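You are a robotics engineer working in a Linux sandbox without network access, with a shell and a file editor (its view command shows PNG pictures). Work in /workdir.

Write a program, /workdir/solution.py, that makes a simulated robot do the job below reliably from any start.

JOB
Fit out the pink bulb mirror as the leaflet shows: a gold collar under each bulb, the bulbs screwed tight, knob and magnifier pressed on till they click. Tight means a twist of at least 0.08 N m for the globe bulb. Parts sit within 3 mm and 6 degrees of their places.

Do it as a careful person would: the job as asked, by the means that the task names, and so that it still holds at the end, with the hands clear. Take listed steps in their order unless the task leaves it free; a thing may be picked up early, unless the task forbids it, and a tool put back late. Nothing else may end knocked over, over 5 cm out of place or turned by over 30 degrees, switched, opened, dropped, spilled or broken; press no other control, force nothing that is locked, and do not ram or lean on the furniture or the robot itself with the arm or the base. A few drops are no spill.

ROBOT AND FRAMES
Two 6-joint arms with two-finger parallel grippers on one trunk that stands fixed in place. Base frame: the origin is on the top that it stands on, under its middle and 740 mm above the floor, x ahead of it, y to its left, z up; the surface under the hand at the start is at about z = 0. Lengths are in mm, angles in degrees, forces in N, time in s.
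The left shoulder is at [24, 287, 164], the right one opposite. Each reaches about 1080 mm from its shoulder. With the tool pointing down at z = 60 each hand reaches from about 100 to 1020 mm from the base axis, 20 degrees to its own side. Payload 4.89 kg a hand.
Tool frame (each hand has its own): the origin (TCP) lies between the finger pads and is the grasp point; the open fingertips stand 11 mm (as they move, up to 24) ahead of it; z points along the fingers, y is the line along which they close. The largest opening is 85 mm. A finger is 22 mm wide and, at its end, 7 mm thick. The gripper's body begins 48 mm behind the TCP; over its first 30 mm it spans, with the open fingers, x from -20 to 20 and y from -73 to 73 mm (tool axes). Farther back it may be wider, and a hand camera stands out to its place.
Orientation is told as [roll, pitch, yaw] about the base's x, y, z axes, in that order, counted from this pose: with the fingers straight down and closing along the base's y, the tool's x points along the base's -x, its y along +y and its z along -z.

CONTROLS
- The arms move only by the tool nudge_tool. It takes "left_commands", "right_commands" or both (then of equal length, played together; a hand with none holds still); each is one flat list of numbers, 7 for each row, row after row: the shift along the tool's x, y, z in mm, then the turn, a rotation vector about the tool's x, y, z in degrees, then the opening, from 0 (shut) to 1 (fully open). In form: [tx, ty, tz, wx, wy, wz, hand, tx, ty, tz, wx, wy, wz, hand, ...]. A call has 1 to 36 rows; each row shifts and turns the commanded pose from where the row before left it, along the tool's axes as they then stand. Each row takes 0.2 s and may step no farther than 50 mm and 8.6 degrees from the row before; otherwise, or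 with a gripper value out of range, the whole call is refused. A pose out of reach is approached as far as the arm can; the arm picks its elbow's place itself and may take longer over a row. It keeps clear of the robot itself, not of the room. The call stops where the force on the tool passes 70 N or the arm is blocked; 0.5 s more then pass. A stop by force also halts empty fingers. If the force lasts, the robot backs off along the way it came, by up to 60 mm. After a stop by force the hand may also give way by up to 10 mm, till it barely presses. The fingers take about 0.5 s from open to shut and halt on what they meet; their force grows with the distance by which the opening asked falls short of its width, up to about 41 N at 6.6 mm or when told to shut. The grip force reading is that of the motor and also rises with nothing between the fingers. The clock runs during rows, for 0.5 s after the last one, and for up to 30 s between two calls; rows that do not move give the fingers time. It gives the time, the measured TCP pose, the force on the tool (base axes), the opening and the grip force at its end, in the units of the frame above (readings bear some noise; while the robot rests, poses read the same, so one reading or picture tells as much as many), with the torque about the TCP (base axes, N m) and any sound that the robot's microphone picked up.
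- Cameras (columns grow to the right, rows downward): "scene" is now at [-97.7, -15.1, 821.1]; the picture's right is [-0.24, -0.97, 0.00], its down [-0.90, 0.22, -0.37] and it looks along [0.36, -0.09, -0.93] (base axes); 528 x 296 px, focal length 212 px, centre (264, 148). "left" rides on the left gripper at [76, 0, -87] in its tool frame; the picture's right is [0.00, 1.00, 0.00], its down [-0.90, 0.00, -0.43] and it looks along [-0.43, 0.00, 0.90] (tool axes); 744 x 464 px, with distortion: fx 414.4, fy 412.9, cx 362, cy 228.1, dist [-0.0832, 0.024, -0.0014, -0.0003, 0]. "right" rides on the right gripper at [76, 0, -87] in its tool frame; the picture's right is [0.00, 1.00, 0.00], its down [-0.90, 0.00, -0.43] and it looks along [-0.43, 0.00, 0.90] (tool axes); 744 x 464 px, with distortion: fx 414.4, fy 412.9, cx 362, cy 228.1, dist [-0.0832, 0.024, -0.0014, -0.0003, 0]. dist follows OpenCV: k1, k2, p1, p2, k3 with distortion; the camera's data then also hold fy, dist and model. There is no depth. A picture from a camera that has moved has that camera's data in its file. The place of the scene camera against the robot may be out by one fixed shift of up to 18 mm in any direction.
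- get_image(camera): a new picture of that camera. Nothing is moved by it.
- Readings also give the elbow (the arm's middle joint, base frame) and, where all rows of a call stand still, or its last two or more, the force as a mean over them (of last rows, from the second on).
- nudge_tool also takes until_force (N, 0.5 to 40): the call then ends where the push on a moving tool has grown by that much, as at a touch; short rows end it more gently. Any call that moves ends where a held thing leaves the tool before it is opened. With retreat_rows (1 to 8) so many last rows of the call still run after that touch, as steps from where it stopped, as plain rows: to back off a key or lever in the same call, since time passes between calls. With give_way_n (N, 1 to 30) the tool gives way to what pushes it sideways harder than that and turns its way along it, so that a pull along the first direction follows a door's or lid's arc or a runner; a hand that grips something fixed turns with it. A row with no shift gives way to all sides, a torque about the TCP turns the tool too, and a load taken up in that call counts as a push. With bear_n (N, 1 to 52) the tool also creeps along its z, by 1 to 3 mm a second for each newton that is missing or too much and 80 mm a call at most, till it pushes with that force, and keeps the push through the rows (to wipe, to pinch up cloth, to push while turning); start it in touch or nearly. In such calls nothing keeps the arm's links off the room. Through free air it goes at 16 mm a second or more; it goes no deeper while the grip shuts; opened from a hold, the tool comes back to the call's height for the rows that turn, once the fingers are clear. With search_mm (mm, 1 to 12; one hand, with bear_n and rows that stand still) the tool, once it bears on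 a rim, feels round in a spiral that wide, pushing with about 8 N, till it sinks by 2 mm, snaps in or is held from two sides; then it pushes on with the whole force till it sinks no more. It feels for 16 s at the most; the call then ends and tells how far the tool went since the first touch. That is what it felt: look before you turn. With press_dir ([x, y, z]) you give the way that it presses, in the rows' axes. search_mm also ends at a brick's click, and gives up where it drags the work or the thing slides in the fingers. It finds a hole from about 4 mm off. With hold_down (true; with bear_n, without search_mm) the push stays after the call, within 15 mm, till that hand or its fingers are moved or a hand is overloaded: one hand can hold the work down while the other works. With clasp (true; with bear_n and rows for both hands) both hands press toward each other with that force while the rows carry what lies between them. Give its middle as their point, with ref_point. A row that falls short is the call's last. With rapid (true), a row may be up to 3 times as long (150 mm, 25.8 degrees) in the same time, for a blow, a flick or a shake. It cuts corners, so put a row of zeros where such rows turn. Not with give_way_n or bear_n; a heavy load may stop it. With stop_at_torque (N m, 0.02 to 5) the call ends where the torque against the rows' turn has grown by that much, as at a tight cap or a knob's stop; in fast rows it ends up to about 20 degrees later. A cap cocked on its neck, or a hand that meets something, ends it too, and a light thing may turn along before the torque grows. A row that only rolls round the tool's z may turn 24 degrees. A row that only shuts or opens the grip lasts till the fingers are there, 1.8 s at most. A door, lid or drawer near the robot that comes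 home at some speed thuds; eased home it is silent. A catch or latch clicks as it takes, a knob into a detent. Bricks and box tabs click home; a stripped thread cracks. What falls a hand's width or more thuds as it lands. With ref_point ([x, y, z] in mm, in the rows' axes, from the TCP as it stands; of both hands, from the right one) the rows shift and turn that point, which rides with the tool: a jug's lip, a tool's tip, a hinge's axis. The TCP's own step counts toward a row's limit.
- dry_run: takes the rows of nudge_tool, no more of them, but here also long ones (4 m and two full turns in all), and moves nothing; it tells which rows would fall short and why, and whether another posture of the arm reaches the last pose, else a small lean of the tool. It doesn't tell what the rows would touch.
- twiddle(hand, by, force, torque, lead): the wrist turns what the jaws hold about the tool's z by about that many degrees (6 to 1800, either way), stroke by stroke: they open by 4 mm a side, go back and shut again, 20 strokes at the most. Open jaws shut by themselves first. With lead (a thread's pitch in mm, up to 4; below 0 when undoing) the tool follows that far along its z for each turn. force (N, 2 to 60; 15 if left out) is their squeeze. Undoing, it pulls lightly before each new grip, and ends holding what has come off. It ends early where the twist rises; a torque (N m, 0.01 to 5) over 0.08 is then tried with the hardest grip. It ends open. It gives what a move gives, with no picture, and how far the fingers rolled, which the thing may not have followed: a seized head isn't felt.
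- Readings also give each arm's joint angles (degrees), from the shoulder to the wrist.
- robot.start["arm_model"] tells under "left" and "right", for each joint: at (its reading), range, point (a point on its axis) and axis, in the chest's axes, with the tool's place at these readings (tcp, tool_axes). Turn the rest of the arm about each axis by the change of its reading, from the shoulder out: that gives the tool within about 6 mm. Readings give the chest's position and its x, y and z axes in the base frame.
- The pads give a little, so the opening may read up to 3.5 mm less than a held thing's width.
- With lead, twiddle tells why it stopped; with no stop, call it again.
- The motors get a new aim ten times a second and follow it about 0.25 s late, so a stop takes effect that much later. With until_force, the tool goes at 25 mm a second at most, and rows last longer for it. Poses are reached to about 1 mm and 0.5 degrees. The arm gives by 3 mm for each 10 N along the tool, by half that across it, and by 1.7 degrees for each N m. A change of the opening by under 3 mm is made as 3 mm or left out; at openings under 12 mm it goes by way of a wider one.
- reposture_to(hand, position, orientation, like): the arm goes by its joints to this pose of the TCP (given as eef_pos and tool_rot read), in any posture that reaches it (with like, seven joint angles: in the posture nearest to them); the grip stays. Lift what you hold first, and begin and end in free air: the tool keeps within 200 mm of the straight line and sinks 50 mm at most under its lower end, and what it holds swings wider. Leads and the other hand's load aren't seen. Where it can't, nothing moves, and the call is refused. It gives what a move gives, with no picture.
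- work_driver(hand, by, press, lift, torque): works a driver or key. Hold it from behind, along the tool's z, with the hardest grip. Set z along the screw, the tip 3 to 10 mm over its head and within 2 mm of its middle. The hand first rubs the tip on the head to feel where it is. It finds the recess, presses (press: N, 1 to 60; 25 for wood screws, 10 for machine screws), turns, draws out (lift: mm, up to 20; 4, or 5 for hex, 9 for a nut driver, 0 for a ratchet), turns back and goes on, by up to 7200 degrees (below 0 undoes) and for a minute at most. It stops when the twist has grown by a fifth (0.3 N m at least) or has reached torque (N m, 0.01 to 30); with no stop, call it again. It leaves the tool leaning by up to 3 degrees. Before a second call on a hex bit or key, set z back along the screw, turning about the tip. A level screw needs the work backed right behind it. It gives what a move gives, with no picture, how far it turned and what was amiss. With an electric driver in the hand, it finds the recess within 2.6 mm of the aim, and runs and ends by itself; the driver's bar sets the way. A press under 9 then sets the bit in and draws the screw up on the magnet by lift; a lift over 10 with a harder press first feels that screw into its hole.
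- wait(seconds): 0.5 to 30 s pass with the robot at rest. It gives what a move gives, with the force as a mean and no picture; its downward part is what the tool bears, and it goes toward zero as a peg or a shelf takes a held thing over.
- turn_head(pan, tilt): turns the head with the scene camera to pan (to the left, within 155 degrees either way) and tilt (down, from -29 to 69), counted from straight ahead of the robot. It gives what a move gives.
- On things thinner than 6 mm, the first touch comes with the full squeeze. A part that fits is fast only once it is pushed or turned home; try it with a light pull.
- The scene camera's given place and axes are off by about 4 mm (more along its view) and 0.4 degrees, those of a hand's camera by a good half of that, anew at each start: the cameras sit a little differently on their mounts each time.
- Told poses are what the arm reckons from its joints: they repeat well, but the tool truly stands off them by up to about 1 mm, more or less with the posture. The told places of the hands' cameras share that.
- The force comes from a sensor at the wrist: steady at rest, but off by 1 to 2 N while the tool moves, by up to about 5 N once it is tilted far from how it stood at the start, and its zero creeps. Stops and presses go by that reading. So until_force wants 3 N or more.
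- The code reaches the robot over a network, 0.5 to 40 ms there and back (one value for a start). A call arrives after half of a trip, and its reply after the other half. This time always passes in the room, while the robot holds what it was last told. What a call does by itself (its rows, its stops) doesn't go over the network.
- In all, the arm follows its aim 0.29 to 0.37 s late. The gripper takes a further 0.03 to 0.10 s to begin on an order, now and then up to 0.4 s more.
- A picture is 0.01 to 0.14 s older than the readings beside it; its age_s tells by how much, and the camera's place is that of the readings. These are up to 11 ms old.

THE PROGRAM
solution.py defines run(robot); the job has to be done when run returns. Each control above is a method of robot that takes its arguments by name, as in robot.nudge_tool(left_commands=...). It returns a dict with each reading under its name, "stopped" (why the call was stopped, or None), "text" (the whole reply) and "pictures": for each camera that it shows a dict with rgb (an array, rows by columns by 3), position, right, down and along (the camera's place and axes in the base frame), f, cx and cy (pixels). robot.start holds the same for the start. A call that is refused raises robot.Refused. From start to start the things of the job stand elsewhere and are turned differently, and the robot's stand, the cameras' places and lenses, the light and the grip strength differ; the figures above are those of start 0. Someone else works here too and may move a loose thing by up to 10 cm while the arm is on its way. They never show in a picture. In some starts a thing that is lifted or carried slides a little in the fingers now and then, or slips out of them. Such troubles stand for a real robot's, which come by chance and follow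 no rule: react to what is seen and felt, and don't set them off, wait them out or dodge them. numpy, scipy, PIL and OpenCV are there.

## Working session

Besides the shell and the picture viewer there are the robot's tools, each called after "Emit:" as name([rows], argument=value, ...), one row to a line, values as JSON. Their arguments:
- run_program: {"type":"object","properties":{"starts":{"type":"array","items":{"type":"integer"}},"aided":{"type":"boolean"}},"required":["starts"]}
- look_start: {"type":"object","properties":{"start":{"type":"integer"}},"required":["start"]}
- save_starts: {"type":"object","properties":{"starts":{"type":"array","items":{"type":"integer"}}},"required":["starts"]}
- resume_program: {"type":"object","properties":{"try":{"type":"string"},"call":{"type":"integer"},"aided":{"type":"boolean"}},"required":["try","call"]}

Start 0 reads:
clock: 0.0
left_eef_pos: [540.5, 150.9, 314.6]
left_tool_rot: [0.0, 0.0, 0.0]
left_contact_force: [0.0, 0.0, 0.0]
left_wrist_torque: [0.0, 0.0, 0.0]
left_opening: 85.1
left_grip_force: 0.1
left_joint angles: [15.2, 5.8, 0.0, 88.6, 94.4, 90.0, 15.2]
left_elbow: [100.1, 402.1, 587.0]
right_eef_pos: [565.2, -307.0, 255.5]
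right_tool_rot: [0.0, 0.0, 0.0]
right_contact_force: [0.0, 0.0, 0.0]
right_wrist_torque: [0.0, 0.0, 0.0]
right_opening: 85.1
right_grip_force: 0.0
right_joint angles: [-2.4, 2.5, 0.0, 100.9, 103.5, 90.0, -2.4]
right_elbow: [79.1, -414.2, 588.9]
chest position: [-0.0, -0.1, 163.9]
chest axes: [[1.0, 0.0, 0.0], [0.0, 1.0, 0.0], [0.0, 0.0, 1.0]]
head pan, tilt: [-13.7, 68.0]
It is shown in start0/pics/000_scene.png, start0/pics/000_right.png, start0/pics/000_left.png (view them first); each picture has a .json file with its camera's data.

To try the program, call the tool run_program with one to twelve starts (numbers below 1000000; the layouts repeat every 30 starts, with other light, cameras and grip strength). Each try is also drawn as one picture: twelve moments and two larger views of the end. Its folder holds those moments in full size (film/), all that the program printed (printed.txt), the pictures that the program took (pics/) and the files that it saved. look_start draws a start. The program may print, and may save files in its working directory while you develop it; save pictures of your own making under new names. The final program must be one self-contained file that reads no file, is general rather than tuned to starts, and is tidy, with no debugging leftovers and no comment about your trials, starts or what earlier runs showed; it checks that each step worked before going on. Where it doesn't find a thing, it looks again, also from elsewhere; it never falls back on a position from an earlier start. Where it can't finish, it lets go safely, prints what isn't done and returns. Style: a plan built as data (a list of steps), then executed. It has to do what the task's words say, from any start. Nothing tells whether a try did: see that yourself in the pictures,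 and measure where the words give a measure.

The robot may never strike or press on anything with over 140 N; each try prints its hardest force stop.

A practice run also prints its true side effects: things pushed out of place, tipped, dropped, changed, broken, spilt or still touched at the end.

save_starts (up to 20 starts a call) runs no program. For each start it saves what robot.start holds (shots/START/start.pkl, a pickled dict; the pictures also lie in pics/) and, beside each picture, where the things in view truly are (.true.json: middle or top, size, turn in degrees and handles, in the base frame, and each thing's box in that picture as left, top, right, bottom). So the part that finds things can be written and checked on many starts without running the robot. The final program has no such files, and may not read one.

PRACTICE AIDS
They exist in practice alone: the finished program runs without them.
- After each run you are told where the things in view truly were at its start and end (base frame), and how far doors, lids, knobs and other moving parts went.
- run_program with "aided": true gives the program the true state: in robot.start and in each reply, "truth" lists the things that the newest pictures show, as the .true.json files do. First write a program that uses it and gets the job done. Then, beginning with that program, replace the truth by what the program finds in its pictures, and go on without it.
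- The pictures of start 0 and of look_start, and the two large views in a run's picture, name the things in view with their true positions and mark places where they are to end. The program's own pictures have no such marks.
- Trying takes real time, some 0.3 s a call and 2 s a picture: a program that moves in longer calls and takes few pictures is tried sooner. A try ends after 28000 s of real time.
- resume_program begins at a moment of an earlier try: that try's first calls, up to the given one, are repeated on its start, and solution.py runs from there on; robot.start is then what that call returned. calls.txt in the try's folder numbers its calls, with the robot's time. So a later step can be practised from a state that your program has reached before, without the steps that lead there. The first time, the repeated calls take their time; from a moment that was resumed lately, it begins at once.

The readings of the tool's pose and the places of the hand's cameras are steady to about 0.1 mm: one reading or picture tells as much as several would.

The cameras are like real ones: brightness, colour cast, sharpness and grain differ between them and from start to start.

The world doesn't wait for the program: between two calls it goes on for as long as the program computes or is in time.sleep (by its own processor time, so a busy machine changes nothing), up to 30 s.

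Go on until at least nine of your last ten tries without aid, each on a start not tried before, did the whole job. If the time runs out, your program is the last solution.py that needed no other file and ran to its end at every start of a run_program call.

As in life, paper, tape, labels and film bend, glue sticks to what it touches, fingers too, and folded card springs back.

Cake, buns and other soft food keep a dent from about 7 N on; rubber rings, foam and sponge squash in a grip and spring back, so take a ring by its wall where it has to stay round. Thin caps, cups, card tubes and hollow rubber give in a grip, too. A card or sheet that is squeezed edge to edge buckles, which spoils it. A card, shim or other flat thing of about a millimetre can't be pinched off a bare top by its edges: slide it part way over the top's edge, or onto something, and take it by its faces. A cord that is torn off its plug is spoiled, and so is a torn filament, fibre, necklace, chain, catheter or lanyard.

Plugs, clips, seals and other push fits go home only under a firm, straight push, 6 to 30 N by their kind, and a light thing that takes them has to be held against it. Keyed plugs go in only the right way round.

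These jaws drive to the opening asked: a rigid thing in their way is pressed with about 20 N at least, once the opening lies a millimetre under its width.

```bash
cd /workdir; ls -laR . | head -50; cat start0/pics/*.json; nproc; python3 -V; pip list 2>/dev/null | head -50
```

```text
.:
total 16
drwxr-xr-x  4 agent agent 4096 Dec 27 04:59 .
drwxr-xr-x 22 root  root  4096 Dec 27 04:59 ..
drwxr-xr-x  2 agent agent 4096 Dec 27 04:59 pics
drwxr-xr-x  3 agent agent 4096 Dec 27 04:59 start0

./pics:
total 8
drwxr-xr-x 2 agent agent 4096 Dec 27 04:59 .
drwxr-xr-x 4 agent agent 4096 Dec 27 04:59 ..

./start0:
total 12
drwxr-xr-x 3 agent agent 4096 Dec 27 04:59 .
drwxr-xr-x 4 agent agent 4096 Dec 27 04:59 ..
drwxr-xr-x 2 agent agent 4096 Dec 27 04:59 pics

./start0/pics:
total 1188
drwxr-xr-x 2 agent agent   4096 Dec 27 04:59 .
drwxr-xr-x 3 agent agent   4096 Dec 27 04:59 ..
-rw-r--r-- 1 agent agent    268 Jan  1  1970 000_left.json
-rw-r--r-- 1 agent agent 506613 Jan  1  1970 000_left.png
-rw-r--r-- 1 agent agent    272 Jan  1  1970 000_right.json
-rw-r--r-- 1 agent agent 441624 Jan  1  1970 000_right.png
-rw-r--r-- 1 agent agent    193 Jan  1  1970 000_scene.json
-rw-r--r-- 1 agent agent 243368 Jan  1  1970 000_scene.png
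{"position": [465.0, 150.2, 401.8], "right": [0.0, 1.0, 0.0014], "down": [0.9032, -0.0006, 0.4291], "along": [0.4291, 0.0012, -0.9032], "f": 414.4, "cx": 362.0, "cy": 228.1, "fy": 412.9, "dist": [-0.0832, 0.024, -0.0014, -0.0003, 0], "model": "radial", "age_s": 0.123}{"position": [490.9, -307.2, 342.4], "right": [0.0001, 1.0, 0.0014], "down": [0.9031, -0.0007, 0.4294], "along": [0.4294, 0.0012, -0.9031], "f": 414.4, "cx": 362.0, "cy": 228.1, "fy": 412.9, "dist": [-0.0832, 0.024, -0.0014, -0.0003, 0], "model": "radial", "age_s": 0.131}{"position": [-97.7, -15.1, 821.1], "right": [-0.2362, -0.9717, 0.0], "down": [-0.901, 0.219, -0.3744], "along": [0.3638, -0.0884, -0.9273], "f": 211.6, "cx": 264.0, "cy": 148.0, "age_s": 0.12}2
Python 3.13.15
```

View /workdir/start0/pics/000_scene.png

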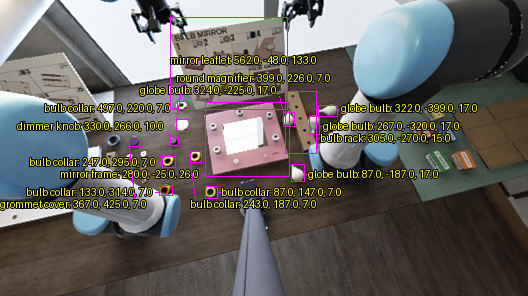

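View /workdir/start0/pics/000_right.png

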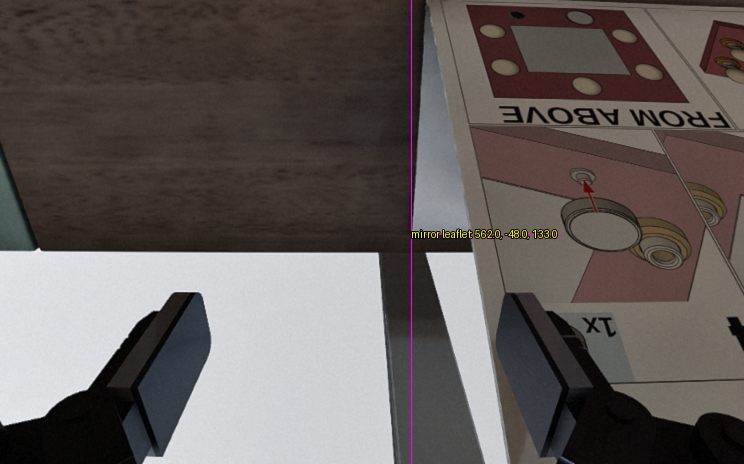

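View /workdir/start0/pics/000_left.png

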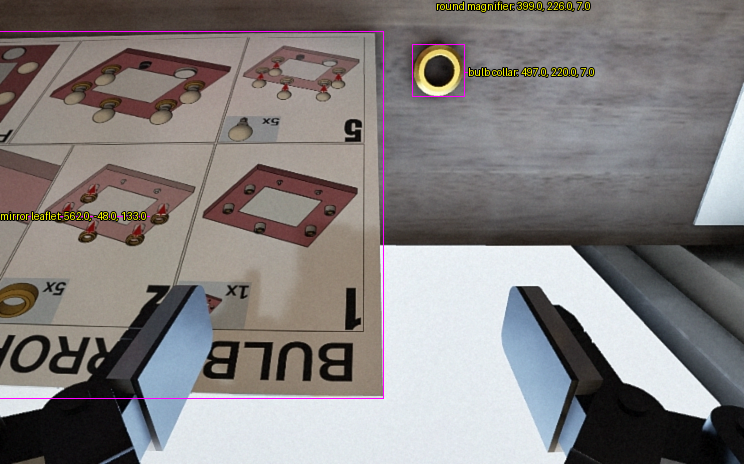

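Emit:
save_starts(starts=[0,1,2,3,4,5,6,7,8,9,10,11,12,13,14,15,16,17,18,19])

```text
shots/0: start.pkl, pics/000_scene.true.json, pics/000_right.true.json, pics/000_left.true.json
shots/1: start.pkl, pics/000_scene.true.json, pics/000_right.true.json, pics/000_left.true.json
shots/2: start.pkl, pics/000_scene.true.json, pics/000_right.true.json, pics/000_left.true.json
shots/3: start.pkl, pics/000_scene.true.json, pics/000_right.true.json, pics/000_left.true.json
shots/4: start.pkl, pics/000_scene.true.json, pics/000_right.true.json, pics/000_left.true.json
shots/5: start.pkl, pics/000_scene.true.json, pics/000_right.true.json, pics/000_left.true.json
shots/6: start.pkl, pics/000_scene.true.json, pics/000_right.true.json, pics/000_left.true.json
shots/7: start.pkl, pics/000_scene.true.json, pics/000_right.true.json, pics/000_left.true.json
shots/8: start.pkl, pics/000_scene.true.json, pics/000_right.true.json, pics/000_left.true.json
shots/9: start.pkl, pics/000_scene.true.json, pics/000_right.true.json, pics/000_left.true.json
shots/10: start.pkl, pics/000_scene.true.json, pics/000_right.true.json, pics/000_left.true.json
shots/11: start.pkl, pics/000_scene.true.json, pics/000_right.true.json, pics/000_left.true.json
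shots/12: start.pkl, pics/000_scene.true.json, pics/000_right.true.json, pics/000_left.true.json
shots/13: start.pkl, pics/000_scene.true.json, pics/000_right.true.json, pics/000_left.true.json
shots/14: start.pkl, pics/000_scene.true.json, pics/000_right.true.json, pics/000_left.true.json
shots/15: start.pkl, pics/000_scene.true.json, pics/000_right.true.json, pics/000_left.true.json
shots/16: start.pkl, pics/000_scene.true.json, pics/000_right.true.json, pics/000_left.true.json
shots/17: start.pkl, pics/000_scene.true.json, pics/000_right.true.json, pics/000_left.true.json
shots/18: start.pkl, pics/000_scene.true.json, pics/000_right.true.json, pics/000_left.true.json
shots/19: start.pkl, pics/000_scene.true.json, pics/000_right.true.json, pics/000_left.true.json
```

Emit:
look_start(start=1)

```text
clock: 0.0
left_eef_pos: [512.2, 231.1, 304.3]
left_tool_rot: [-0.1, 0.1, 0.0]
left_contact_force: [0.0, 0.0, 0.0]
left_wrist_torque: [0.0, 0.0, 0.0]
left_opening: 85.3
left_grip_force: 0.0
left_joint angles: [6.7, -2.5, 0.0, 98.6, 96.1, 89.9, 6.7]
left_elbow: [41.0, 415.1, 588.9]
right_eef_pos: [542.8, -275.9, 256.5]
right_tool_rot: [0.0, 0.0, 0.0]
right_contact_force: [0.0, 0.0, 0.0]
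right_wrist_torque: [0.0, 0.0, 0.0]
right_opening: 85.3
right_grip_force: 0.1
right_joint angles: [1.2, 0.6, 0.0, 102.7, 103.3, 90.0, 1.2]
right_elbow: [64.0, -412.9, 589.0]
chest position: [-0.2, 0.1, 163.9]
chest axes: [[1.0, 0.0, 0.0], [0.0, 1.0, 0.0], [0.0, 0.0, 1.0]]
head pan, tilt: [-0.5, 66.4]
pictures: runs/002_start1/pics/000_scene.png, runs/002_start1/pics/000_right.png, runs/002_start1/pics/000_left.png
```

```bash
cd /workdir; cat shots/0/pics/000_scene.true.json; echo; cat shots/0/pics/000_left.true.json; echo; python3 -c "
import pickle
d=pickle.load(open('shots/0/start.pkl','rb'))
for k,v in d.items():
    if k=='pictures':
        for c,p in v.items(): print(c,{a:(b if a!='rgb' else b.shape) for a,b in p.items()})
    else: print(k,v)
"; python3 -c "import cv2,scipy,numpy,PIL; print(cv2.__version__, scipy.__version__, numpy.__version__, PIL.__version__)"; python3 -c "import matplotlib"; python3 -c "import torch"; python3 -c "import sklearn"; which gcc g++ cc; free -g
```

```text
{"time_s": 0.0, "things": [{"name": "mirror frame", "centre": [280.0, -25.0, 26.0], "size": [300.0, 270.0, 52.0], "yaw": -90.0, "tilt": 0, "foot_top_z": [0.0, 52.0], "box": [205, 102, 289, 176]}, {"name": "bulb collar", "centre": [247.0, 295.0, 7.0], "size": [44.0, 44.0, 14.0], "yaw": -74.0, "tilt": 0, "foot_top_z": [0.0, 14.0], "box": [162, 156, 175, 167]}, {"name": "bulb collar", "centre": [133.0, 314.0, 7.0], "size": [44.0, 44.0, 14.0], "yaw": 39.0, "tilt": 0, "foot_top_z": [0.0, 14.0], "box": [159, 185, 172, 195]}, {"name": "bulb collar", "centre": [497.0, 220.0, 7.0], "size": [44.0, 44.0, 14.0], "yaw": 104.0, "tilt": 0, "foot_top_z": [0.0, 14.0], "box": [177, 101, 187, 111]}, {"name": "bulb collar", "centre": [87.0, 147.0, 7.0], "size": [44.0, 44.0, 14.0], "yaw": -29.0, "tilt":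 0, "foot_top_z": [0.0, 14.0], "box": [205, 186, 217, 198]}, {"name": "bulb collar", "centre": [243.0, 187.0, 7.0], "size": [44.0, 44.0, 14.0], "yaw": -36.0, "tilt": 0, "foot_top_z": [0.0, 14.0], "box": [190, 151, 201, 162]}, {"name": "globe bulb", "centre": [87.0, -187.0, 17.0], "size": [45.0, 45.0, 78.0], "yaw": 41.0, "tilt": 72, "foot_top_z": [-20.0, 54.0], "box": [291, 164, 304, 181]}, {"name": "globe bulb", "centre": [267.0, -320.0, 17.0], "size": [45.0, 45.0, 78.0], "yaw": -162.0, "tilt": 72, "foot_top_z": [-20.0, 54.0], "box": [309, 116, 319, 134]}, {"name": "globe bulb", "centre": [324.0, -225.0, 17.0], "size": [45.0, 45.0, 78.0], "yaw": -35.0, "tilt": 72, "foot_top_z": [-18.0, 52.0], "box": [283, 112, 294, 126]}, {"name": "globe bulb", "centre": [322.0, -399.0, 17.0], "size": [45.0, 45.0, 78.0], "yaw": 40.0, "tilt": 72, "foot_top_z": [-20.0, 54.0], "box": [318, 105, 337, 116]}, {"name": "dimmer knob", "centre": [330.0, 266.0, 10.0], "size": [28.0, 28.0, 19.0], "yaw": 37.0, "tilt": 0, "foot_top_z": [0.0, 19.0], "box": [170, 137, 178, 145]}, {"name": "round magnifier", "centre": [399.0, 226.0, 7.0], "size": [52.0, 52.0, 14.0], "yaw": -79.0, "tilt": 0, "foot_top_z": [0.0, 14.0], "box": [176, 119, 189, 131]}, {"name": "mirror leaflet", "centre": [562.0, -48.0, 133.0], "size": [420.0, 193.0, 265.0], "yaw": -90.0, "tilt": 0, "foot_top_z": [0.0, 265.0], "box": [170, 17, 287, 109]}, {"name": "bulb rack", "centre": [305.0, -270.0, 15.0], "size": [56.0, 284.0, 30.0], "yaw": -90.0, "tilt": 0, "foot_top_z": [0.0, 30.0], "box": [285, 91, 316, 153]}, {"name": "grommet cover", "centre": [367.0, 425.0, 7.0], "size": [41.0, 41.0, 14.0], "yaw": -90.0, "tilt": 0, "foot_top_z": [0.0, 14.0], "box": [129, 137, 139, 146]}]}
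{"time_s": 0.0, "things": [{"name": "mirror frame", "centre": [280.0, -25.0, 26.0], "size": [300.0, 270.0, 52.0], "yaw": -90.0, "tilt": 0, "foot_top_z": [0.0, 52.0]}, {"name": "bulb collar", "centre": [247.0, 295.0, 7.0], "size": [44.0, 44.0, 14.0], "yaw": -74.0, "tilt": 0, "foot_top_z": [0.0, 14.0]}, {"name": "bulb collar", "centre": [133.0, 314.0, 7.0], "size": [44.0, 44.0, 14.0], "yaw": 39.0, "tilt": 0, "foot_top_z": [0.0, 14.0]}, {"name": "bulb collar", "centre": [497.0, 220.0, 7.0], "size": [44.0, 44.0, 14.0], "yaw": 104.0, "tilt": 0, "foot_top_z": [0.0, 14.0], "box": [412, 44, 464, 96]}, {"name": "bulb collar", "centre": [87.0, 147.0, 7.0], "size": [44.0, 44.0, 14.0], "yaw": -29.0, "tilt": 0, "foot_top_z": [0.0, 14.0]}, {"name": "bulb collar", "centre": [243.0, 187.0, 7.0], "size": [44.0, 44.0, 14.0], "yaw": -36.0, "tilt": 0, "foot_top_z": [0.0, 14.0]}, {"name": "globe bulb", "centre": [87.0, -187.0, 17.0], "size": [45.0, 45.0, 78.0], "yaw": 41.0, "tilt": 72, "foot_top_z": [-20.0, 54.0]}, {"name": "globe bulb", "centre": [267.0, -320.0, 17.0], "size": [45.0, 45.0, 78.0], "yaw": -162.0, "tilt": 72, "foot_top_z": [-20.0, 54.0]}, {"name": "globe bulb", "centre": [324.0, -225.0, 17.0], "size": [45.0, 45.0, 78.0], "yaw": -35.0, "tilt": 72, "foot_top_z": [-18.0, 52.0]}, {"name": "globe bulb", "centre": [322.0, -399.0, 17.0], "size": [45.0, 45.0, 78.0], "yaw": 40.0, "tilt": 72, "foot_top_z": [-20.0, 54.0]}, {"name": "dimmer knob", "centre": [330.0, 266.0, 10.0], "size": [28.0, 28.0, 19.0], "yaw": 37.0, "tilt": 0, "foot_top_z": [0.0, 19.0]}, {"name": "round magnifier", "centre": [399.0, 226.0, 7.0], "size": [52.0, 52.0, 14.0], "yaw": -79.0, "tilt": 0, "foot_top_z": [0.0, 14.0], "box": [436, -22, 463, -17]}, {"name": "mirror leaflet", "centre": [562.0, -48.0, 133.0], "size":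 [420.0, 193.0, 265.0], "yaw": -90.0, "tilt": 0, "foot_top_z": [0.0, 265.0], "box": [-27, 31, 383, 398]}, {"name": "bulb rack", "centre": [305.0, -270.0, 15.0], "size": [56.0, 284.0, 30.0], "yaw": -90.0, "tilt": 0, "foot_top_z": [0.0, 30.0]}, {"name": "grommet cover", "centre": [367.0, 425.0, 7.0], "size": [41.0, 41.0, 14.0], "yaw": -90.0, "tilt": 0, "foot_top_z": [0.0, 14.0]}]}
stopped None
text clock: 0.0
left_eef_pos: [540.5, 150.9, 314.6]
left_tool_rot: [0.0, 0.0, 0.0]
left_contact_force: [0.0, 0.0, 0.0]
left_wrist_torque: [0.0, 0.0, 0.0]
left_opening: 85.1
left_grip_force: 0.1
left_joint angles: [15.2, 5.8, 0.0, 88.6, 94.4, 90.0, 15.2]
left_elbow: [100.1, 402.1, 587.0]
right_eef_pos: [565.2, -307.0, 255.5]
right_tool_rot: [0.0, 0.0, 0.0]
right_contact_force: [0.0, 0.0, 0.0]
right_wrist_torque: [0.0, 0.0, 0.0]
right_opening: 85.1
right_grip_force: 0.0
right_joint angles: [-2.4, 2.5, 0.0, 100.9, 103.5, 90.0, -2.4]
right_elbow: [79.1, -414.2, 588.9]
chest position: [-0.0, -0.1, 163.9]
chest axes: [[1.0, 0.0, 0.0], [0.0, 1.0, 0.0], [0.0, 0.0, 1.0]]
head pan, tilt: [-13.7, 68.0]
clock 0.0
left_eef_pos [540.5, 150.9, 314.6]
left_tool_rot [0.0, 0.0, 0.0]
left_contact_force [0.0, 0.0, 0.0]
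left_wrist_torque [0.0, 0.0, 0.0]
left_opening 85.1
left_grip_force 0.1
left_joint angles [15.2, 5.8, 0.0, 88.6, 94.4, 90.0, 15.2]
left_elbow [100.1, 402.1, 587.0]
right_eef_pos [565.2, -307.0, 255.5]
right_tool_rot [0.0, 0.0, 0.0]
right_contact_force [0.0, 0.0, 0.0]
right_wrist_torque [0.0, 0.0, 0.0]
right_opening 85.1
right_grip_force 0.0
right_joint angles [-2.4, 2.5, 0.0, 100.9, 103.5, 90.0, -2.4]
right_elbow [79.1, -414.2, 588.9]
chest position [-0.0, -0.1, 163.9]
chest axes [[1.0, 0.0, 0.0], [0.0, 1.0, 0.0], [0.0, 0.0, 1.0]]
head pan, tilt [-13.7, 68.0]
scene {'position': array([-97.7, -15.1, 821.1]), 'right': array([-0.2362, -0.9717,  0.    ]), 'down': array([-0.901 ,  0.219 , -0.3744]), 'along': array([ 0.3638, -0.0884, -0.9273]), 'f': 211.6, 'cx': 264.0, 'cy': 148.0, 'age_s': 0.12, 'rgb': (296, 528, 3)}
right {'position': array([ 490.9, -307.2,  342.4]), 'right': array([1.0e-04, 1.0e+00, 1.4e-03]), 'down': array([ 9.031e-01, -7.000e-04,  4.294e-01]), 'along': array([ 0.4294,  0.0012, -0.9031]), 'f': 414.4, 'cx': 362.0, 'cy': 228.1, 'fy': 412.9, 'dist': array([-0.0832,  0.024 , -0.0014, -0.0003,  0.    ]), 'model': 'radial', 'age_s': 0.131, 'rgb': (464, 744, 3)}
left {'position': array([465. , 150.2, 401.8]), 'right': array([0.    , 1.    , 0.0014]), 'down': array([ 9.032e-01, -6.000e-04,  4.291e-01]), 'along': array([ 0.4291,  0.0012, -0.9032]), 'f': 414.4, 'cx': 362.0, 'cy': 228.1, 'fy': 412.9, 'dist': array([-0.0832,  0.024 , -0.0014, -0.0003,  0.    ]), 'model': 'radial', 'age_s': 0.123, 'rgb': (464, 744, 3)}
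arm_model {'left': {'at': [15.16, 5.84, 0.0, 88.56, 94.43, 89.99, 15.17], 'range': [[-170.0, 170.0], [-95.0, 112.0], [0.0, 0.0], [2.0, 164.0], [-66.0, 273.0], [-170.0, 170.0], [-175.0, 175.0]], 'point': [[60.0, 420.0, 0.0], [23.9, 286.8, 0.0], [23.9, 286.8, 0.0], [99.9, 401.9, 422.8], [477.1, 299.7, 392.8], [443.9, 177.1, 392.8], [540.5, 150.9, 292.8]], 'axis': [[0.0, 0.0, -1.0], [0.2616, 0.9652, 0.0], [0.0, 0.0, 0.0], [0.2616, 0.9652, 0.0], [-0.2616, -0.9652, 0.0], [0.9652, -0.2616, 0.0004], [-0.0004, 0.0003, 1.0]], 'slides': [False, False, False, False, False, False, False], 'tcp': [540.5, 150.9, 150.8], 'tool_axes': [[-1.0, -0.0001, -0.0004], [-0.0001, 1.0, -0.0003], [0.0004, -0.0003, -1.0]]}, 'right': {'at': [-2.4, 2.51, 0.0, 100.93, 103.46, 90.0, -2.39], 'range': [[-170.0, 170.0], [-95.0, 112.0], [0.0, 0.0], [2.0, 164.0], [-66.0, 273.0], [-170.0, 170.0], [-175.0, 175.0]], 'point': [[60.0, -420.0, 0.0], [65.8, -282.1, 0.0], [65.8, -282.1, 0.0], [78.9, -413.8, 424.6], [459.8, -429.8, 333.5], [465.2, -302.9, 333.5], [565.1, -307.1, 233.6]], 'axis': [[0.0, 0.0, 1.0], [0.0419, 0.9991, 0.0], [0.0, 0.0, 0.0], [0.0419, 0.9991, 0.0], [-0.0419, -0.9991, 0.0], [-0.9991, 0.0419, -0.0004], [0.0004, 0.0, -1.0]], 'slides': [False, False, False, False, False, False, False], 'tcp': [565.2, -307.1, 91.5], 'tool_axes': [[-1.0, 0.0002, -0.0004], [0.0002, 1.0, 0.0], [0.0004, 0.0, -1.0]]}}
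4.12.0 1.16.1 2.3.5 12.3.0
               total        used        free      shared  buff/cache   available
Mem:               3           0           3           0           0           3
Swap:              0           0           0Traceback (most recent call last):
  File "<string>", line 1, in <module>
    import matplotlib
ModuleNotFoundError: No module named 'matplotlib'
Traceback (most recent call last):
  File "<string>", line 1, in <module>
    import torch
ModuleNotFoundError: No module named 'torch'
Traceback (most recent call last):
  File "<string>", line 1, in <module>
    import sklearn
ModuleNotFoundError: No module named 'sklearn'
which: no gcc in (/usr/local/sbin:/usr/local/bin:/usr/sbin:/usr/bin:/sbin:/bin)
which: no g++ in (/usr/local/sbin:/usr/local/bin:/usr/sbin:/usr/bin:/sbin:/bin)
which: no cc in (/usr/local/sbin:/usr/local/bin:/usr/sbin:/usr/bin:/sbin:/bin)
```

Emit:
save_starts(starts=[20,21,22,23,24,25,26,27,28,29])

```text
shots/20: start.pkl, pics/000_scene.true.json, pics/000_right.true.json, pics/000_left.true.json
shots/21: start.pkl, pics/000_scene.true.json, pics/000_right.true.json, pics/000_left.true.json
shots/22: start.pkl, pics/000_scene.true.json, pics/000_right.true.json, pics/000_left.true.json
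shots/23: start.pkl, pics/000_scene.true.json, pics/000_right.true.json, pics/000_left.true.json
shots/24: start.pkl, pics/000_scene.true.json, pics/000_right.true.json, pics/000_left.true.json
shots/25: start.pkl, pics/000_scene.true.json, pics/000_right.true.json, pics/000_left.true.json
shots/26: start.pkl, pics/000_scene.true.json, pics/000_right.true.json, pics/000_left.true.json
shots/27: start.pkl, pics/000_scene.true.json, pics/000_right.true.json, pics/000_left.true.json
shots/28: start.pkl, pics/000_scene.true.json, pics/000_right.true.json, pics/000_left.true.json
shots/29: start.pkl, pics/000_scene.true.json, pics/000_right.true.json, pics/000_left.true.json
```

```bash
cd /workdir; mkdir -p dev view; cat > dev/montage.py <<'E'
import pickle,cv2,numpy as np,json
for g in range(5):
    ims=[]
    for s in range(g*6,g*6+6):
        d=pickle.load(open(f'shots/{s}/start.pkl','rb'))
        im=d['pictures']['scene']['rgb'][:,:,::-1].copy()
        im=cv2.resize(im[0:260,64:464],None,fx=2,fy=2,interpolation=cv2.INTER_CUBIC)
        cv2.putText(im,str(s),(5,25),0,1,(0,255,255),2)
        ims.append(im)
    cv2.imwrite(f'view/m{g}.png',np.vstack([np.hstack(ims[i:i+2]) for i in (0,2,4)]))
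for s in range(30):
    t=json.load(open(f'shots/{s}/pics/000_scene.true.json'))['things']
    d=pickle.load(open(f'shots/{s}/start.pkl','rb'))
    print('==',s,d['left_eef_pos'],d['right_eef_pos'],d['head pan, tilt'],d['pictures']['scene']['position'])
    for x in t: print('   ',x['name'],x['centre'],x['size'],x['yaw'],x['tilt'], '' if 'box' in x else 'NOBOX')
E
python3 dev/montage.py > view/all.txt; head -150 view/all.txt
```

```text
== 0 [540.5, 150.9, 314.6] [565.2, -307.0, 255.5] [-13.7, 68.0] [-97.7 -15.1 821.1]
    mirror frame [280.0, -25.0, 26.0] [300.0, 270.0, 52.0] -90.0 0 
    bulb collar [247.0, 295.0, 7.0] [44.0, 44.0, 14.0] -74.0 0 
    bulb collar [133.0, 314.0, 7.0] [44.0, 44.0, 14.0] 39.0 0 
    bulb collar [497.0, 220.0, 7.0] [44.0, 44.0, 14.0] 104.0 0 
    bulb collar [87.0, 147.0, 7.0] [44.0, 44.0, 14.0] -29.0 0 
    bulb collar [243.0, 187.0, 7.0] [44.0, 44.0, 14.0] -36.0 0 
    globe bulb [87.0, -187.0, 17.0] [45.0, 45.0, 78.0] 41.0 72 
    globe bulb [267.0, -320.0, 17.0] [45.0, 45.0, 78.0] -162.0 72 
    globe bulb [324.0, -225.0, 17.0] [45.0, 45.0, 78.0] -35.0 72 
    globe bulb [322.0, -399.0, 17.0] [45.0, 45.0, 78.0] 40.0 72 
    dimmer knob [330.0, 266.0, 10.0] [28.0, 28.0, 19.0] 37.0 0 
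    round magnifier [399.0, 226.0, 7.0] [52.0, 52.0, 14.0] -79.0 0 
    mirror leaflet [562.0, -48.0, 133.0] [420.0, 193.0, 265.0] -90.0 0 
    bulb rack [305.0, -270.0, 15.0] [56.0, 284.0, 30.0] -90.0 0 
    grommet cover [367.0, 425.0, 7.0] [41.0, 41.0, 14.0] -90.0 0 
== 1 [512.2, 231.1, 304.3] [542.8, -275.9, 256.5] [-0.5, 66.4] [-9.330e+01 -6.000e-01  8.229e+02]
    mirror frame [310.0, -13.0, 26.0] [300.0, 270.0, 52.0] -88.0 0 
    bulb collar [353.0, 199.0, 7.0] [44.0, 44.0, 14.0] 116.0 0 
    bulb collar [168.0, 208.0, 7.0] [44.0, 44.0, 14.0] 67.0 0 
    bulb collar [277.0, 245.0, 7.0] [44.0, 44.0, 14.0] -95.0 0 
    bulb collar [349.0, 302.0, 7.0] [44.0, 44.0, 14.0] -87.0 0 
    bulb collar [40.0, 236.0, 7.0] [44.0, 44.0, 14.0] -130.0 0 
    globe bulb [250.0, -392.0, 17.0] [45.0, 45.0, 78.0] 160.0 72 
    globe bulb [117.0, -268.0, 17.0] [45.0, 45.0, 78.0] -84.0 72 
    globe bulb [279.0, -224.0, 17.0] [45.0, 45.0, 78.0] 14.0 72 
    globe bulb [122.0, -63.0, 17.0] [45.0, 45.0, 78.0] 99.0 72 
    globe bulb [355.0, -372.0, 17.0] [45.0, 45.0, 78.0] -84.0 72 
    dimmer knob [442.0, 179.0, 10.0] [28.0, 28.0, 19.0] -158.0 0 
    round magnifier [497.0, 305.0, 7.0] [52.0, 52.0, 14.0] -168.0 0 
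    mirror leaflet [580.0, -6.0, 133.0] [420.0, 193.0, 265.0] -90.0 0 
    bulb rack [305.0, -270.0, 15.0] [56.0, 284.0, 30.0] -90.0 0 
    grommet cover [367.0, 425.0, 7.0] [41.0, 41.0, 14.0] -90.0 0 
== 2 [557.8, 54.8, 297.9] [624.1, -410.2, 326.5] [-12.5, 64.1] [-91.5 -15.2 825.6]
    mirror frame [369.0, -91.0, 26.0] [300.0, 270.0, 52.0] -92.0 0 
    bulb collar [242.0, 215.0, 7.0] [44.0, 44.0, 14.0] 77.0 0 
    bulb collar [338.0, 138.0, 7.0] [44.0, 44.0, 14.0] -166.0 0 
    bulb collar [381.0, 262.0, 7.0] [44.0, 44.0, 14.0] -176.0 0 
    bulb collar [230.0, 115.0, 7.0] [44.0, 44.0, 14.0] 162.0 0 
    bulb collar [450.0, 287.0, 7.0] [44.0, 44.0, 14.0] -66.0 0 
    globe bulb [71.0, -144.0, 17.0] [45.0, 45.0, 78.0] 172.0 72 
    globe bulb [244.0, -375.0, 17.0] [45.0, 45.0, 78.0] -25.0 72 
    globe bulb [407.0, -425.0, 17.0] [45.0, 45.0, 78.0] -33.0 72 
    globe bulb [505.0, -385.0, 17.0] [45.0, 45.0, 78.0] -101.0 72 
    dimmer knob [423.0, 150.0, 10.0] [28.0, 28.0, 19.0] 142.0 0 
    round magnifier [588.0, 196.0, 7.0] [52.0, 52.0, 14.0] 60.0 0 
    mirror leaflet [624.0, -75.0, 133.0] [420.0, 193.0, 265.0] -90.0 0 
    bulb rack [355.0, -320.0, 15.0] [56.0, 284.0, 30.0] -90.0 0 
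== 3 [546.5, 390.5, 270.4] [560.3, -35.9, 322.0] [6.2, 62.2] [-87.3   7.8 828. ]
    mirror frame [304.0, 49.0, 26.0] [300.0, 270.0, 52.0] -90.0 0 
    bulb collar [58.0, 263.0, 7.0] [44.0, 44.0, 14.0] 35.0 0 
    bulb collar [482.0, 336.0, 7.0] [44.0, 44.0, 14.0] 73.0 0 
    bulb collar [257.0, 291.0, 7.0] [44.0, 44.0, 14.0] -44.0 0 
    bulb collar [351.0, 323.0, 7.0] [44.0, 44.0, 14.0] -7.0 0 
    globe bulb [548.0, -227.0, 17.0] [45.0, 45.0, 78.0] 37.0 72 
    globe bulb [292.0, -262.0, 17.0] [45.0, 45.0, 78.0] -63.0 72 
    globe bulb [83.0, -253.0, 17.0] [45.0, 45.0, 78.0] 151.0 72 
    globe bulb [120.0, 72.0, 17.0] [45.0, 45.0, 78.0] 71.0 72 
    globe bulb [398.0, -231.0, 17.0] [45.0, 45.0, 78.0] 152.0 72 
    dimmer knob [371.0, 414.0, 10.0] [28.0, 28.0, 19.0] -54.0 0 
    round magnifier [254.0, 392.0, 7.0] [52.0, 52.0, 14.0] -171.0 0 
    mirror leaflet [574.0, 75.0, 133.0] [420.0, 193.0, 265.0] -90.0 0 
    grommet cover [367.0, 525.0, 7.0] [41.0, 41.0, 14.0] -90.0 0 
    bulb rack [305.0, -170.0, 15.0] [56.0, 284.0, 30.0] -90.0 0 
== 4 [628.3, 231.4, 316.6] [481.5, -288.2, 326.5] [-1.7, 66.4] [-93.5  -1.9 822.9]
    mirror frame [280.0, -25.0, 26.0] [300.0, 270.0, 52.0] -90.0 0 
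    bulb collar [42.0, 206.0, 7.0] [44.0, 44.0, 14.0] -114.0 0 
    bulb collar [124.0, 227.0, 7.0] [44.0, 44.0, 14.0] 48.0 0 
    bulb collar [231.0, 316.0, 7.0] [44.0, 44.0, 14.0] -92.0 0 
    bulb collar [231.0, 191.0, 7.0] [44.0, 44.0, 14.0] -51.0 0 
    bulb collar [396.0, 196.0, 7.0] [44.0, 44.0, 14.0] 169.0 0 
    globe bulb [109.0, -260.0, 17.0] [45.0, 45.0, 78.0] -154.0 72 
    globe bulb [510.0, -343.0, 17.0] [45.0, 45.0, 78.0] -47.0 72 
    globe bulb [94.0, -79.0, 17.0] [45.0, 45.0, 78.0] -31.0 72 
    globe bulb [285.0, -370.0, 17.0] [45.0, 45.0, 78.0] -166.0 72 
    globe bulb [178.0, -367.0, 17.0] [45.0, 45.0, 78.0] 49.0 72 
    round magnifier [319.0, 192.0, 7.0] [52.0, 52.0, 14.0] 175.0 0 
    mirror leaflet [557.0, -1.0, 133.0] [420.0, 193.0, 265.0] -88.0 0 
    bulb rack [305.0, -270.0, 15.0] [56.0, 284.0, 30.0] -90.0 0 
    grommet cover [367.0, 425.0, 7.0] [41.0, 41.0, 14.0] -90.0 0 
== 5 [630.7, 257.7, 250.9] [533.4, -302.1, 299.0] [-20.9, 68.8] [-101.3  -22.4  820.2]
    mirror frame [250.0, -93.0, 26.0] [300.0, 270.0, 52.0] 104.0 0 
    bulb collar [167.0, 148.0, 7.0] [44.0, 44.0, 14.0] 28.0 0 
    bulb collar [404.0, 259.0, 7.0] [44.0, 44.0, 14.0] -88.0 0 
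    bulb collar [195.0, 253.0, 7.0] [44.0, 44.0, 14.0] -143.0 0 
    bulb collar [457.0, 187.0, 7.0] [44.0, 44.0, 14.0] 146.0 0 
    bulb collar [467.0, 98.0, 7.0] [44.0, 44.0, 14.0] -111.0 0 
    globe bulb [276.0, -385.0, 17.0] [45.0, 45.0, 78.0] -38.0 72 
    globe bulb [436.0, -386.0, 18.0] [45.0, 45.0, 78.0] 33.0 78 
    globe bulb [463.0, -141.0, 17.0] [45.0, 45.0, 78.0] -88.0 72 
    globe bulb [328.0, -481.0, 17.0] [45.0, 45.0, 78.0] -43.0 72 
    dimmer knob [306.0, 165.0, 10.0] [28.0, 28.0, 19.0] 110.0 0 
    round magnifier [541.0, 269.0, 7.0] [52.0, 52.0, 14.0] -10.0 0 
    mirror leaflet [624.0, -80.0, 133.0] [420.0, 193.0, 265.0] -92.0 0 
    bulb rack [355.0, -320.0, 15.0] [56.0, 284.0, 30.0] -90.0 0 
    grommet cover [417.0, 375.0, 7.0] [41.0, 41.0, 14.0] -90.0 0 
    cable grommet [437.0, 455.0, 10.0] [50.0, 50.0, 19.0] -90.0 0 
== 6 [619.8, 215.9, 320.8] [672.3, -268.5, 259.2] [1.5, 65.5] [-92.    1.7 824. ]
    mirror frame [367.0, 28.0, 26.0] [300.0, 270.0, 52.0] -90.0 0 
    bulb collar [56.0, 254.0, 7.0] [44.0, 44.0, 14.0] 118.0 0 
    bulb collar [180.0, 289.0, 7.0] [44.0, 44.0, 14.0] -63.0 0 
    bulb collar [409.0, 319.0, 7.0] [44.0, 44.0, 14.0] 161.0 0 
    bulb collar [121.0, 173.0, 7.0] [44.0, 44.0, 14.0] -137.0 0 
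    bulb collar [323.0, 331.0, 7.0] [44.0, 44.0, 14.0] 20.0 0 
    globe bulb [366.0, -304.0, 17.0] [45.0, 45.0, 78.0] -142.0 72 
    globe bulb [244.0, -173.0, 17.0] [45.0, 45.0, 78.0] 13.0 72 
    globe bulb [586.0, -300.0, 17.0] [45.0, 45.0, 78.0] -72.0 72 
    globe bulb [73.0, -251.0, 17.0] [45.0, 45.0, 78.0] -180.0 72 
    globe bulb [258.0, -321.0, 17.0] [45.0, 45.0, 78.0] -39.0 72 
    dimmer knob [455.0, 229.0, 10.0] [28.0, 28.0, 19.0] 124.0 0 
    round magnifier [393.0, 225.0, 7.0] [52.0, 52.0, 14.0] -90.0 0 
    mirror leaflet [630.0, 123.0, 133.0] [420.0, 193.0, 265.0] -90.0 0 
    bulb rack [355.0, -220.0, 15.0] [56.0, 284.0, 30.0] -90.0 0 
== 7 [669.7, 384.5, 260.0] [540.1, -151.3, 334.7] [-7.5, 60.8] [-85.6  -9.7 829.8]
    mirror frame [335.0, 19.0, 26.0] [300.0, 270.0, 52.0] -89.0 0 
    bulb collar [399.0, 358.0, 7.0] [44.0, 44.0, 14.0] -23.0 0 
    bulb collar [104.0, 209.0, 7.0] [44.0, 44.0, 14.0] 78.0 0 
    bulb collar [353.0, 250.0, 7.0] [44.0, 44.0, 14.0] -147.0 0 
    bulb collar [182.0, 268.0, 7.0] [44.0, 44.0, 14.0] 91.0 0 
    globe bulb [111.0, -140.0, 17.0] [45.0, 45.0, 78.0] 179.0 72 
    globe bulb [394.0, -362.0, 17.0] [45.0, 45.0, 78.0] -10.0 72 
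    globe bulb [406.0, -172.0, 17.0] [45.0, 45.0, 78.0] 88.0 72 
    globe bulb [501.0, -324.0, 17.0] [45.0, 45.0, 78.0] -140.0 72 
    globe bulb [332.0, -294.0, 17.0] [45.0, 45.0, 78.0] -150.0 72 
    dimmer knob [292.0, 396.0, 10.0] [28.0, 28.0, 19.0] 98.0 0 
    round magnifier [449.0, 252.0, 7.0] [52.0, 52.0, 14.0] -175.0 0 
    mirror leaflet [619.0, -1.0, 133.0] [420.0, 193.0, 265.0] -89.0 0 
    grommet cover [417.0, 475.0, 7.0] [41.0, 41.0, 14.0] -90.0 0 
    bulb rack [355.0, -220.0, 15.0] [56.0, 284.0, 30.0] -90.0 0 
    hardware leaflet [606.0, 780.0, 133.0] [420.0, 193.0, 265.0] -90.0 0 
== 8 [596.9, 185.4, 324.6] [505.8, -242.7, 334.5] [0.6, 64.7] [-9.060e+01  7.000e-01  8.249e+02]
    mirror frame [223.0, 2.0, 26.0] [300.0, 270.0, 52.0] 175.0 0 
    bulb collar [235.0, 388.0, 7.0] [44.0, 44.0, 14.0] 98.0 0 
    bulb collar [578.0, 346.0, 7.0] [44.0, 44.0, 14.0] 136.0 0 
    bulb collar [73.0, 197.0, 7.0] [44.0, 44.0, 14.0] -177.0 0 
    bulb collar [400.0, 201.0, 7.0] [44.0, 44.0, 14.0] -62.0 0 
    bulb collar [173.0, 228.0, 7.0] [44.0, 44.0, 14.0] -140.0 0 
    globe bulb [109.0, -230.0, 17.0] [45.0, 45.0, 78.0] 25.0 72 
    globe bulb [303.0, -355.0, 17.0] [45.0, 45.0, 78.0] -138.0 72 
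    globe bulb [198.0, -358.0, 17.0] [45.0, 45.0, 78.0] -128.0 72 
    globe bulb [344.0, -278.0, 17.0] [45.0, 45.0, 78.0] 175.0 72 
    globe bulb [461.0, -324.0, 17.0] [45.0, 45.0, 78.0] -145.0 72 
    dimmer knob [427.0, 386.0, 10.0] [28.0, 28.0, 19.0] -105.0 0 
    round magnifier [465.0, 295.0, 7.0] [52.0, 52.0, 14.0] -104.0 0 
    mirror leaflet [574.0, 25.0, 133.0] [420.0, 193.0, 265.0] -90.0 0 
    bulb rack [305.0, -220.0, 15.0] [56.0, 284.0, 30.0] -90.0 0 
== 9 [642.0, 82.0, 267.7] [531.0, -502.1, 271.4] [-18.9, 66.9] [-97.7 -21.3 822.3]
    mirror frame [330.0, -75.0, 26.0] [300.0, 270.0, 52.0] -90.0 0 
    bulb collar [388.0, 282.0, 7.0] [44.0, 44.0, 14.0] -8.0 0 
    bulb collar [459.0, 232.0, 7.0] [44.0, 44.0, 14.0] 85.0 0 
```

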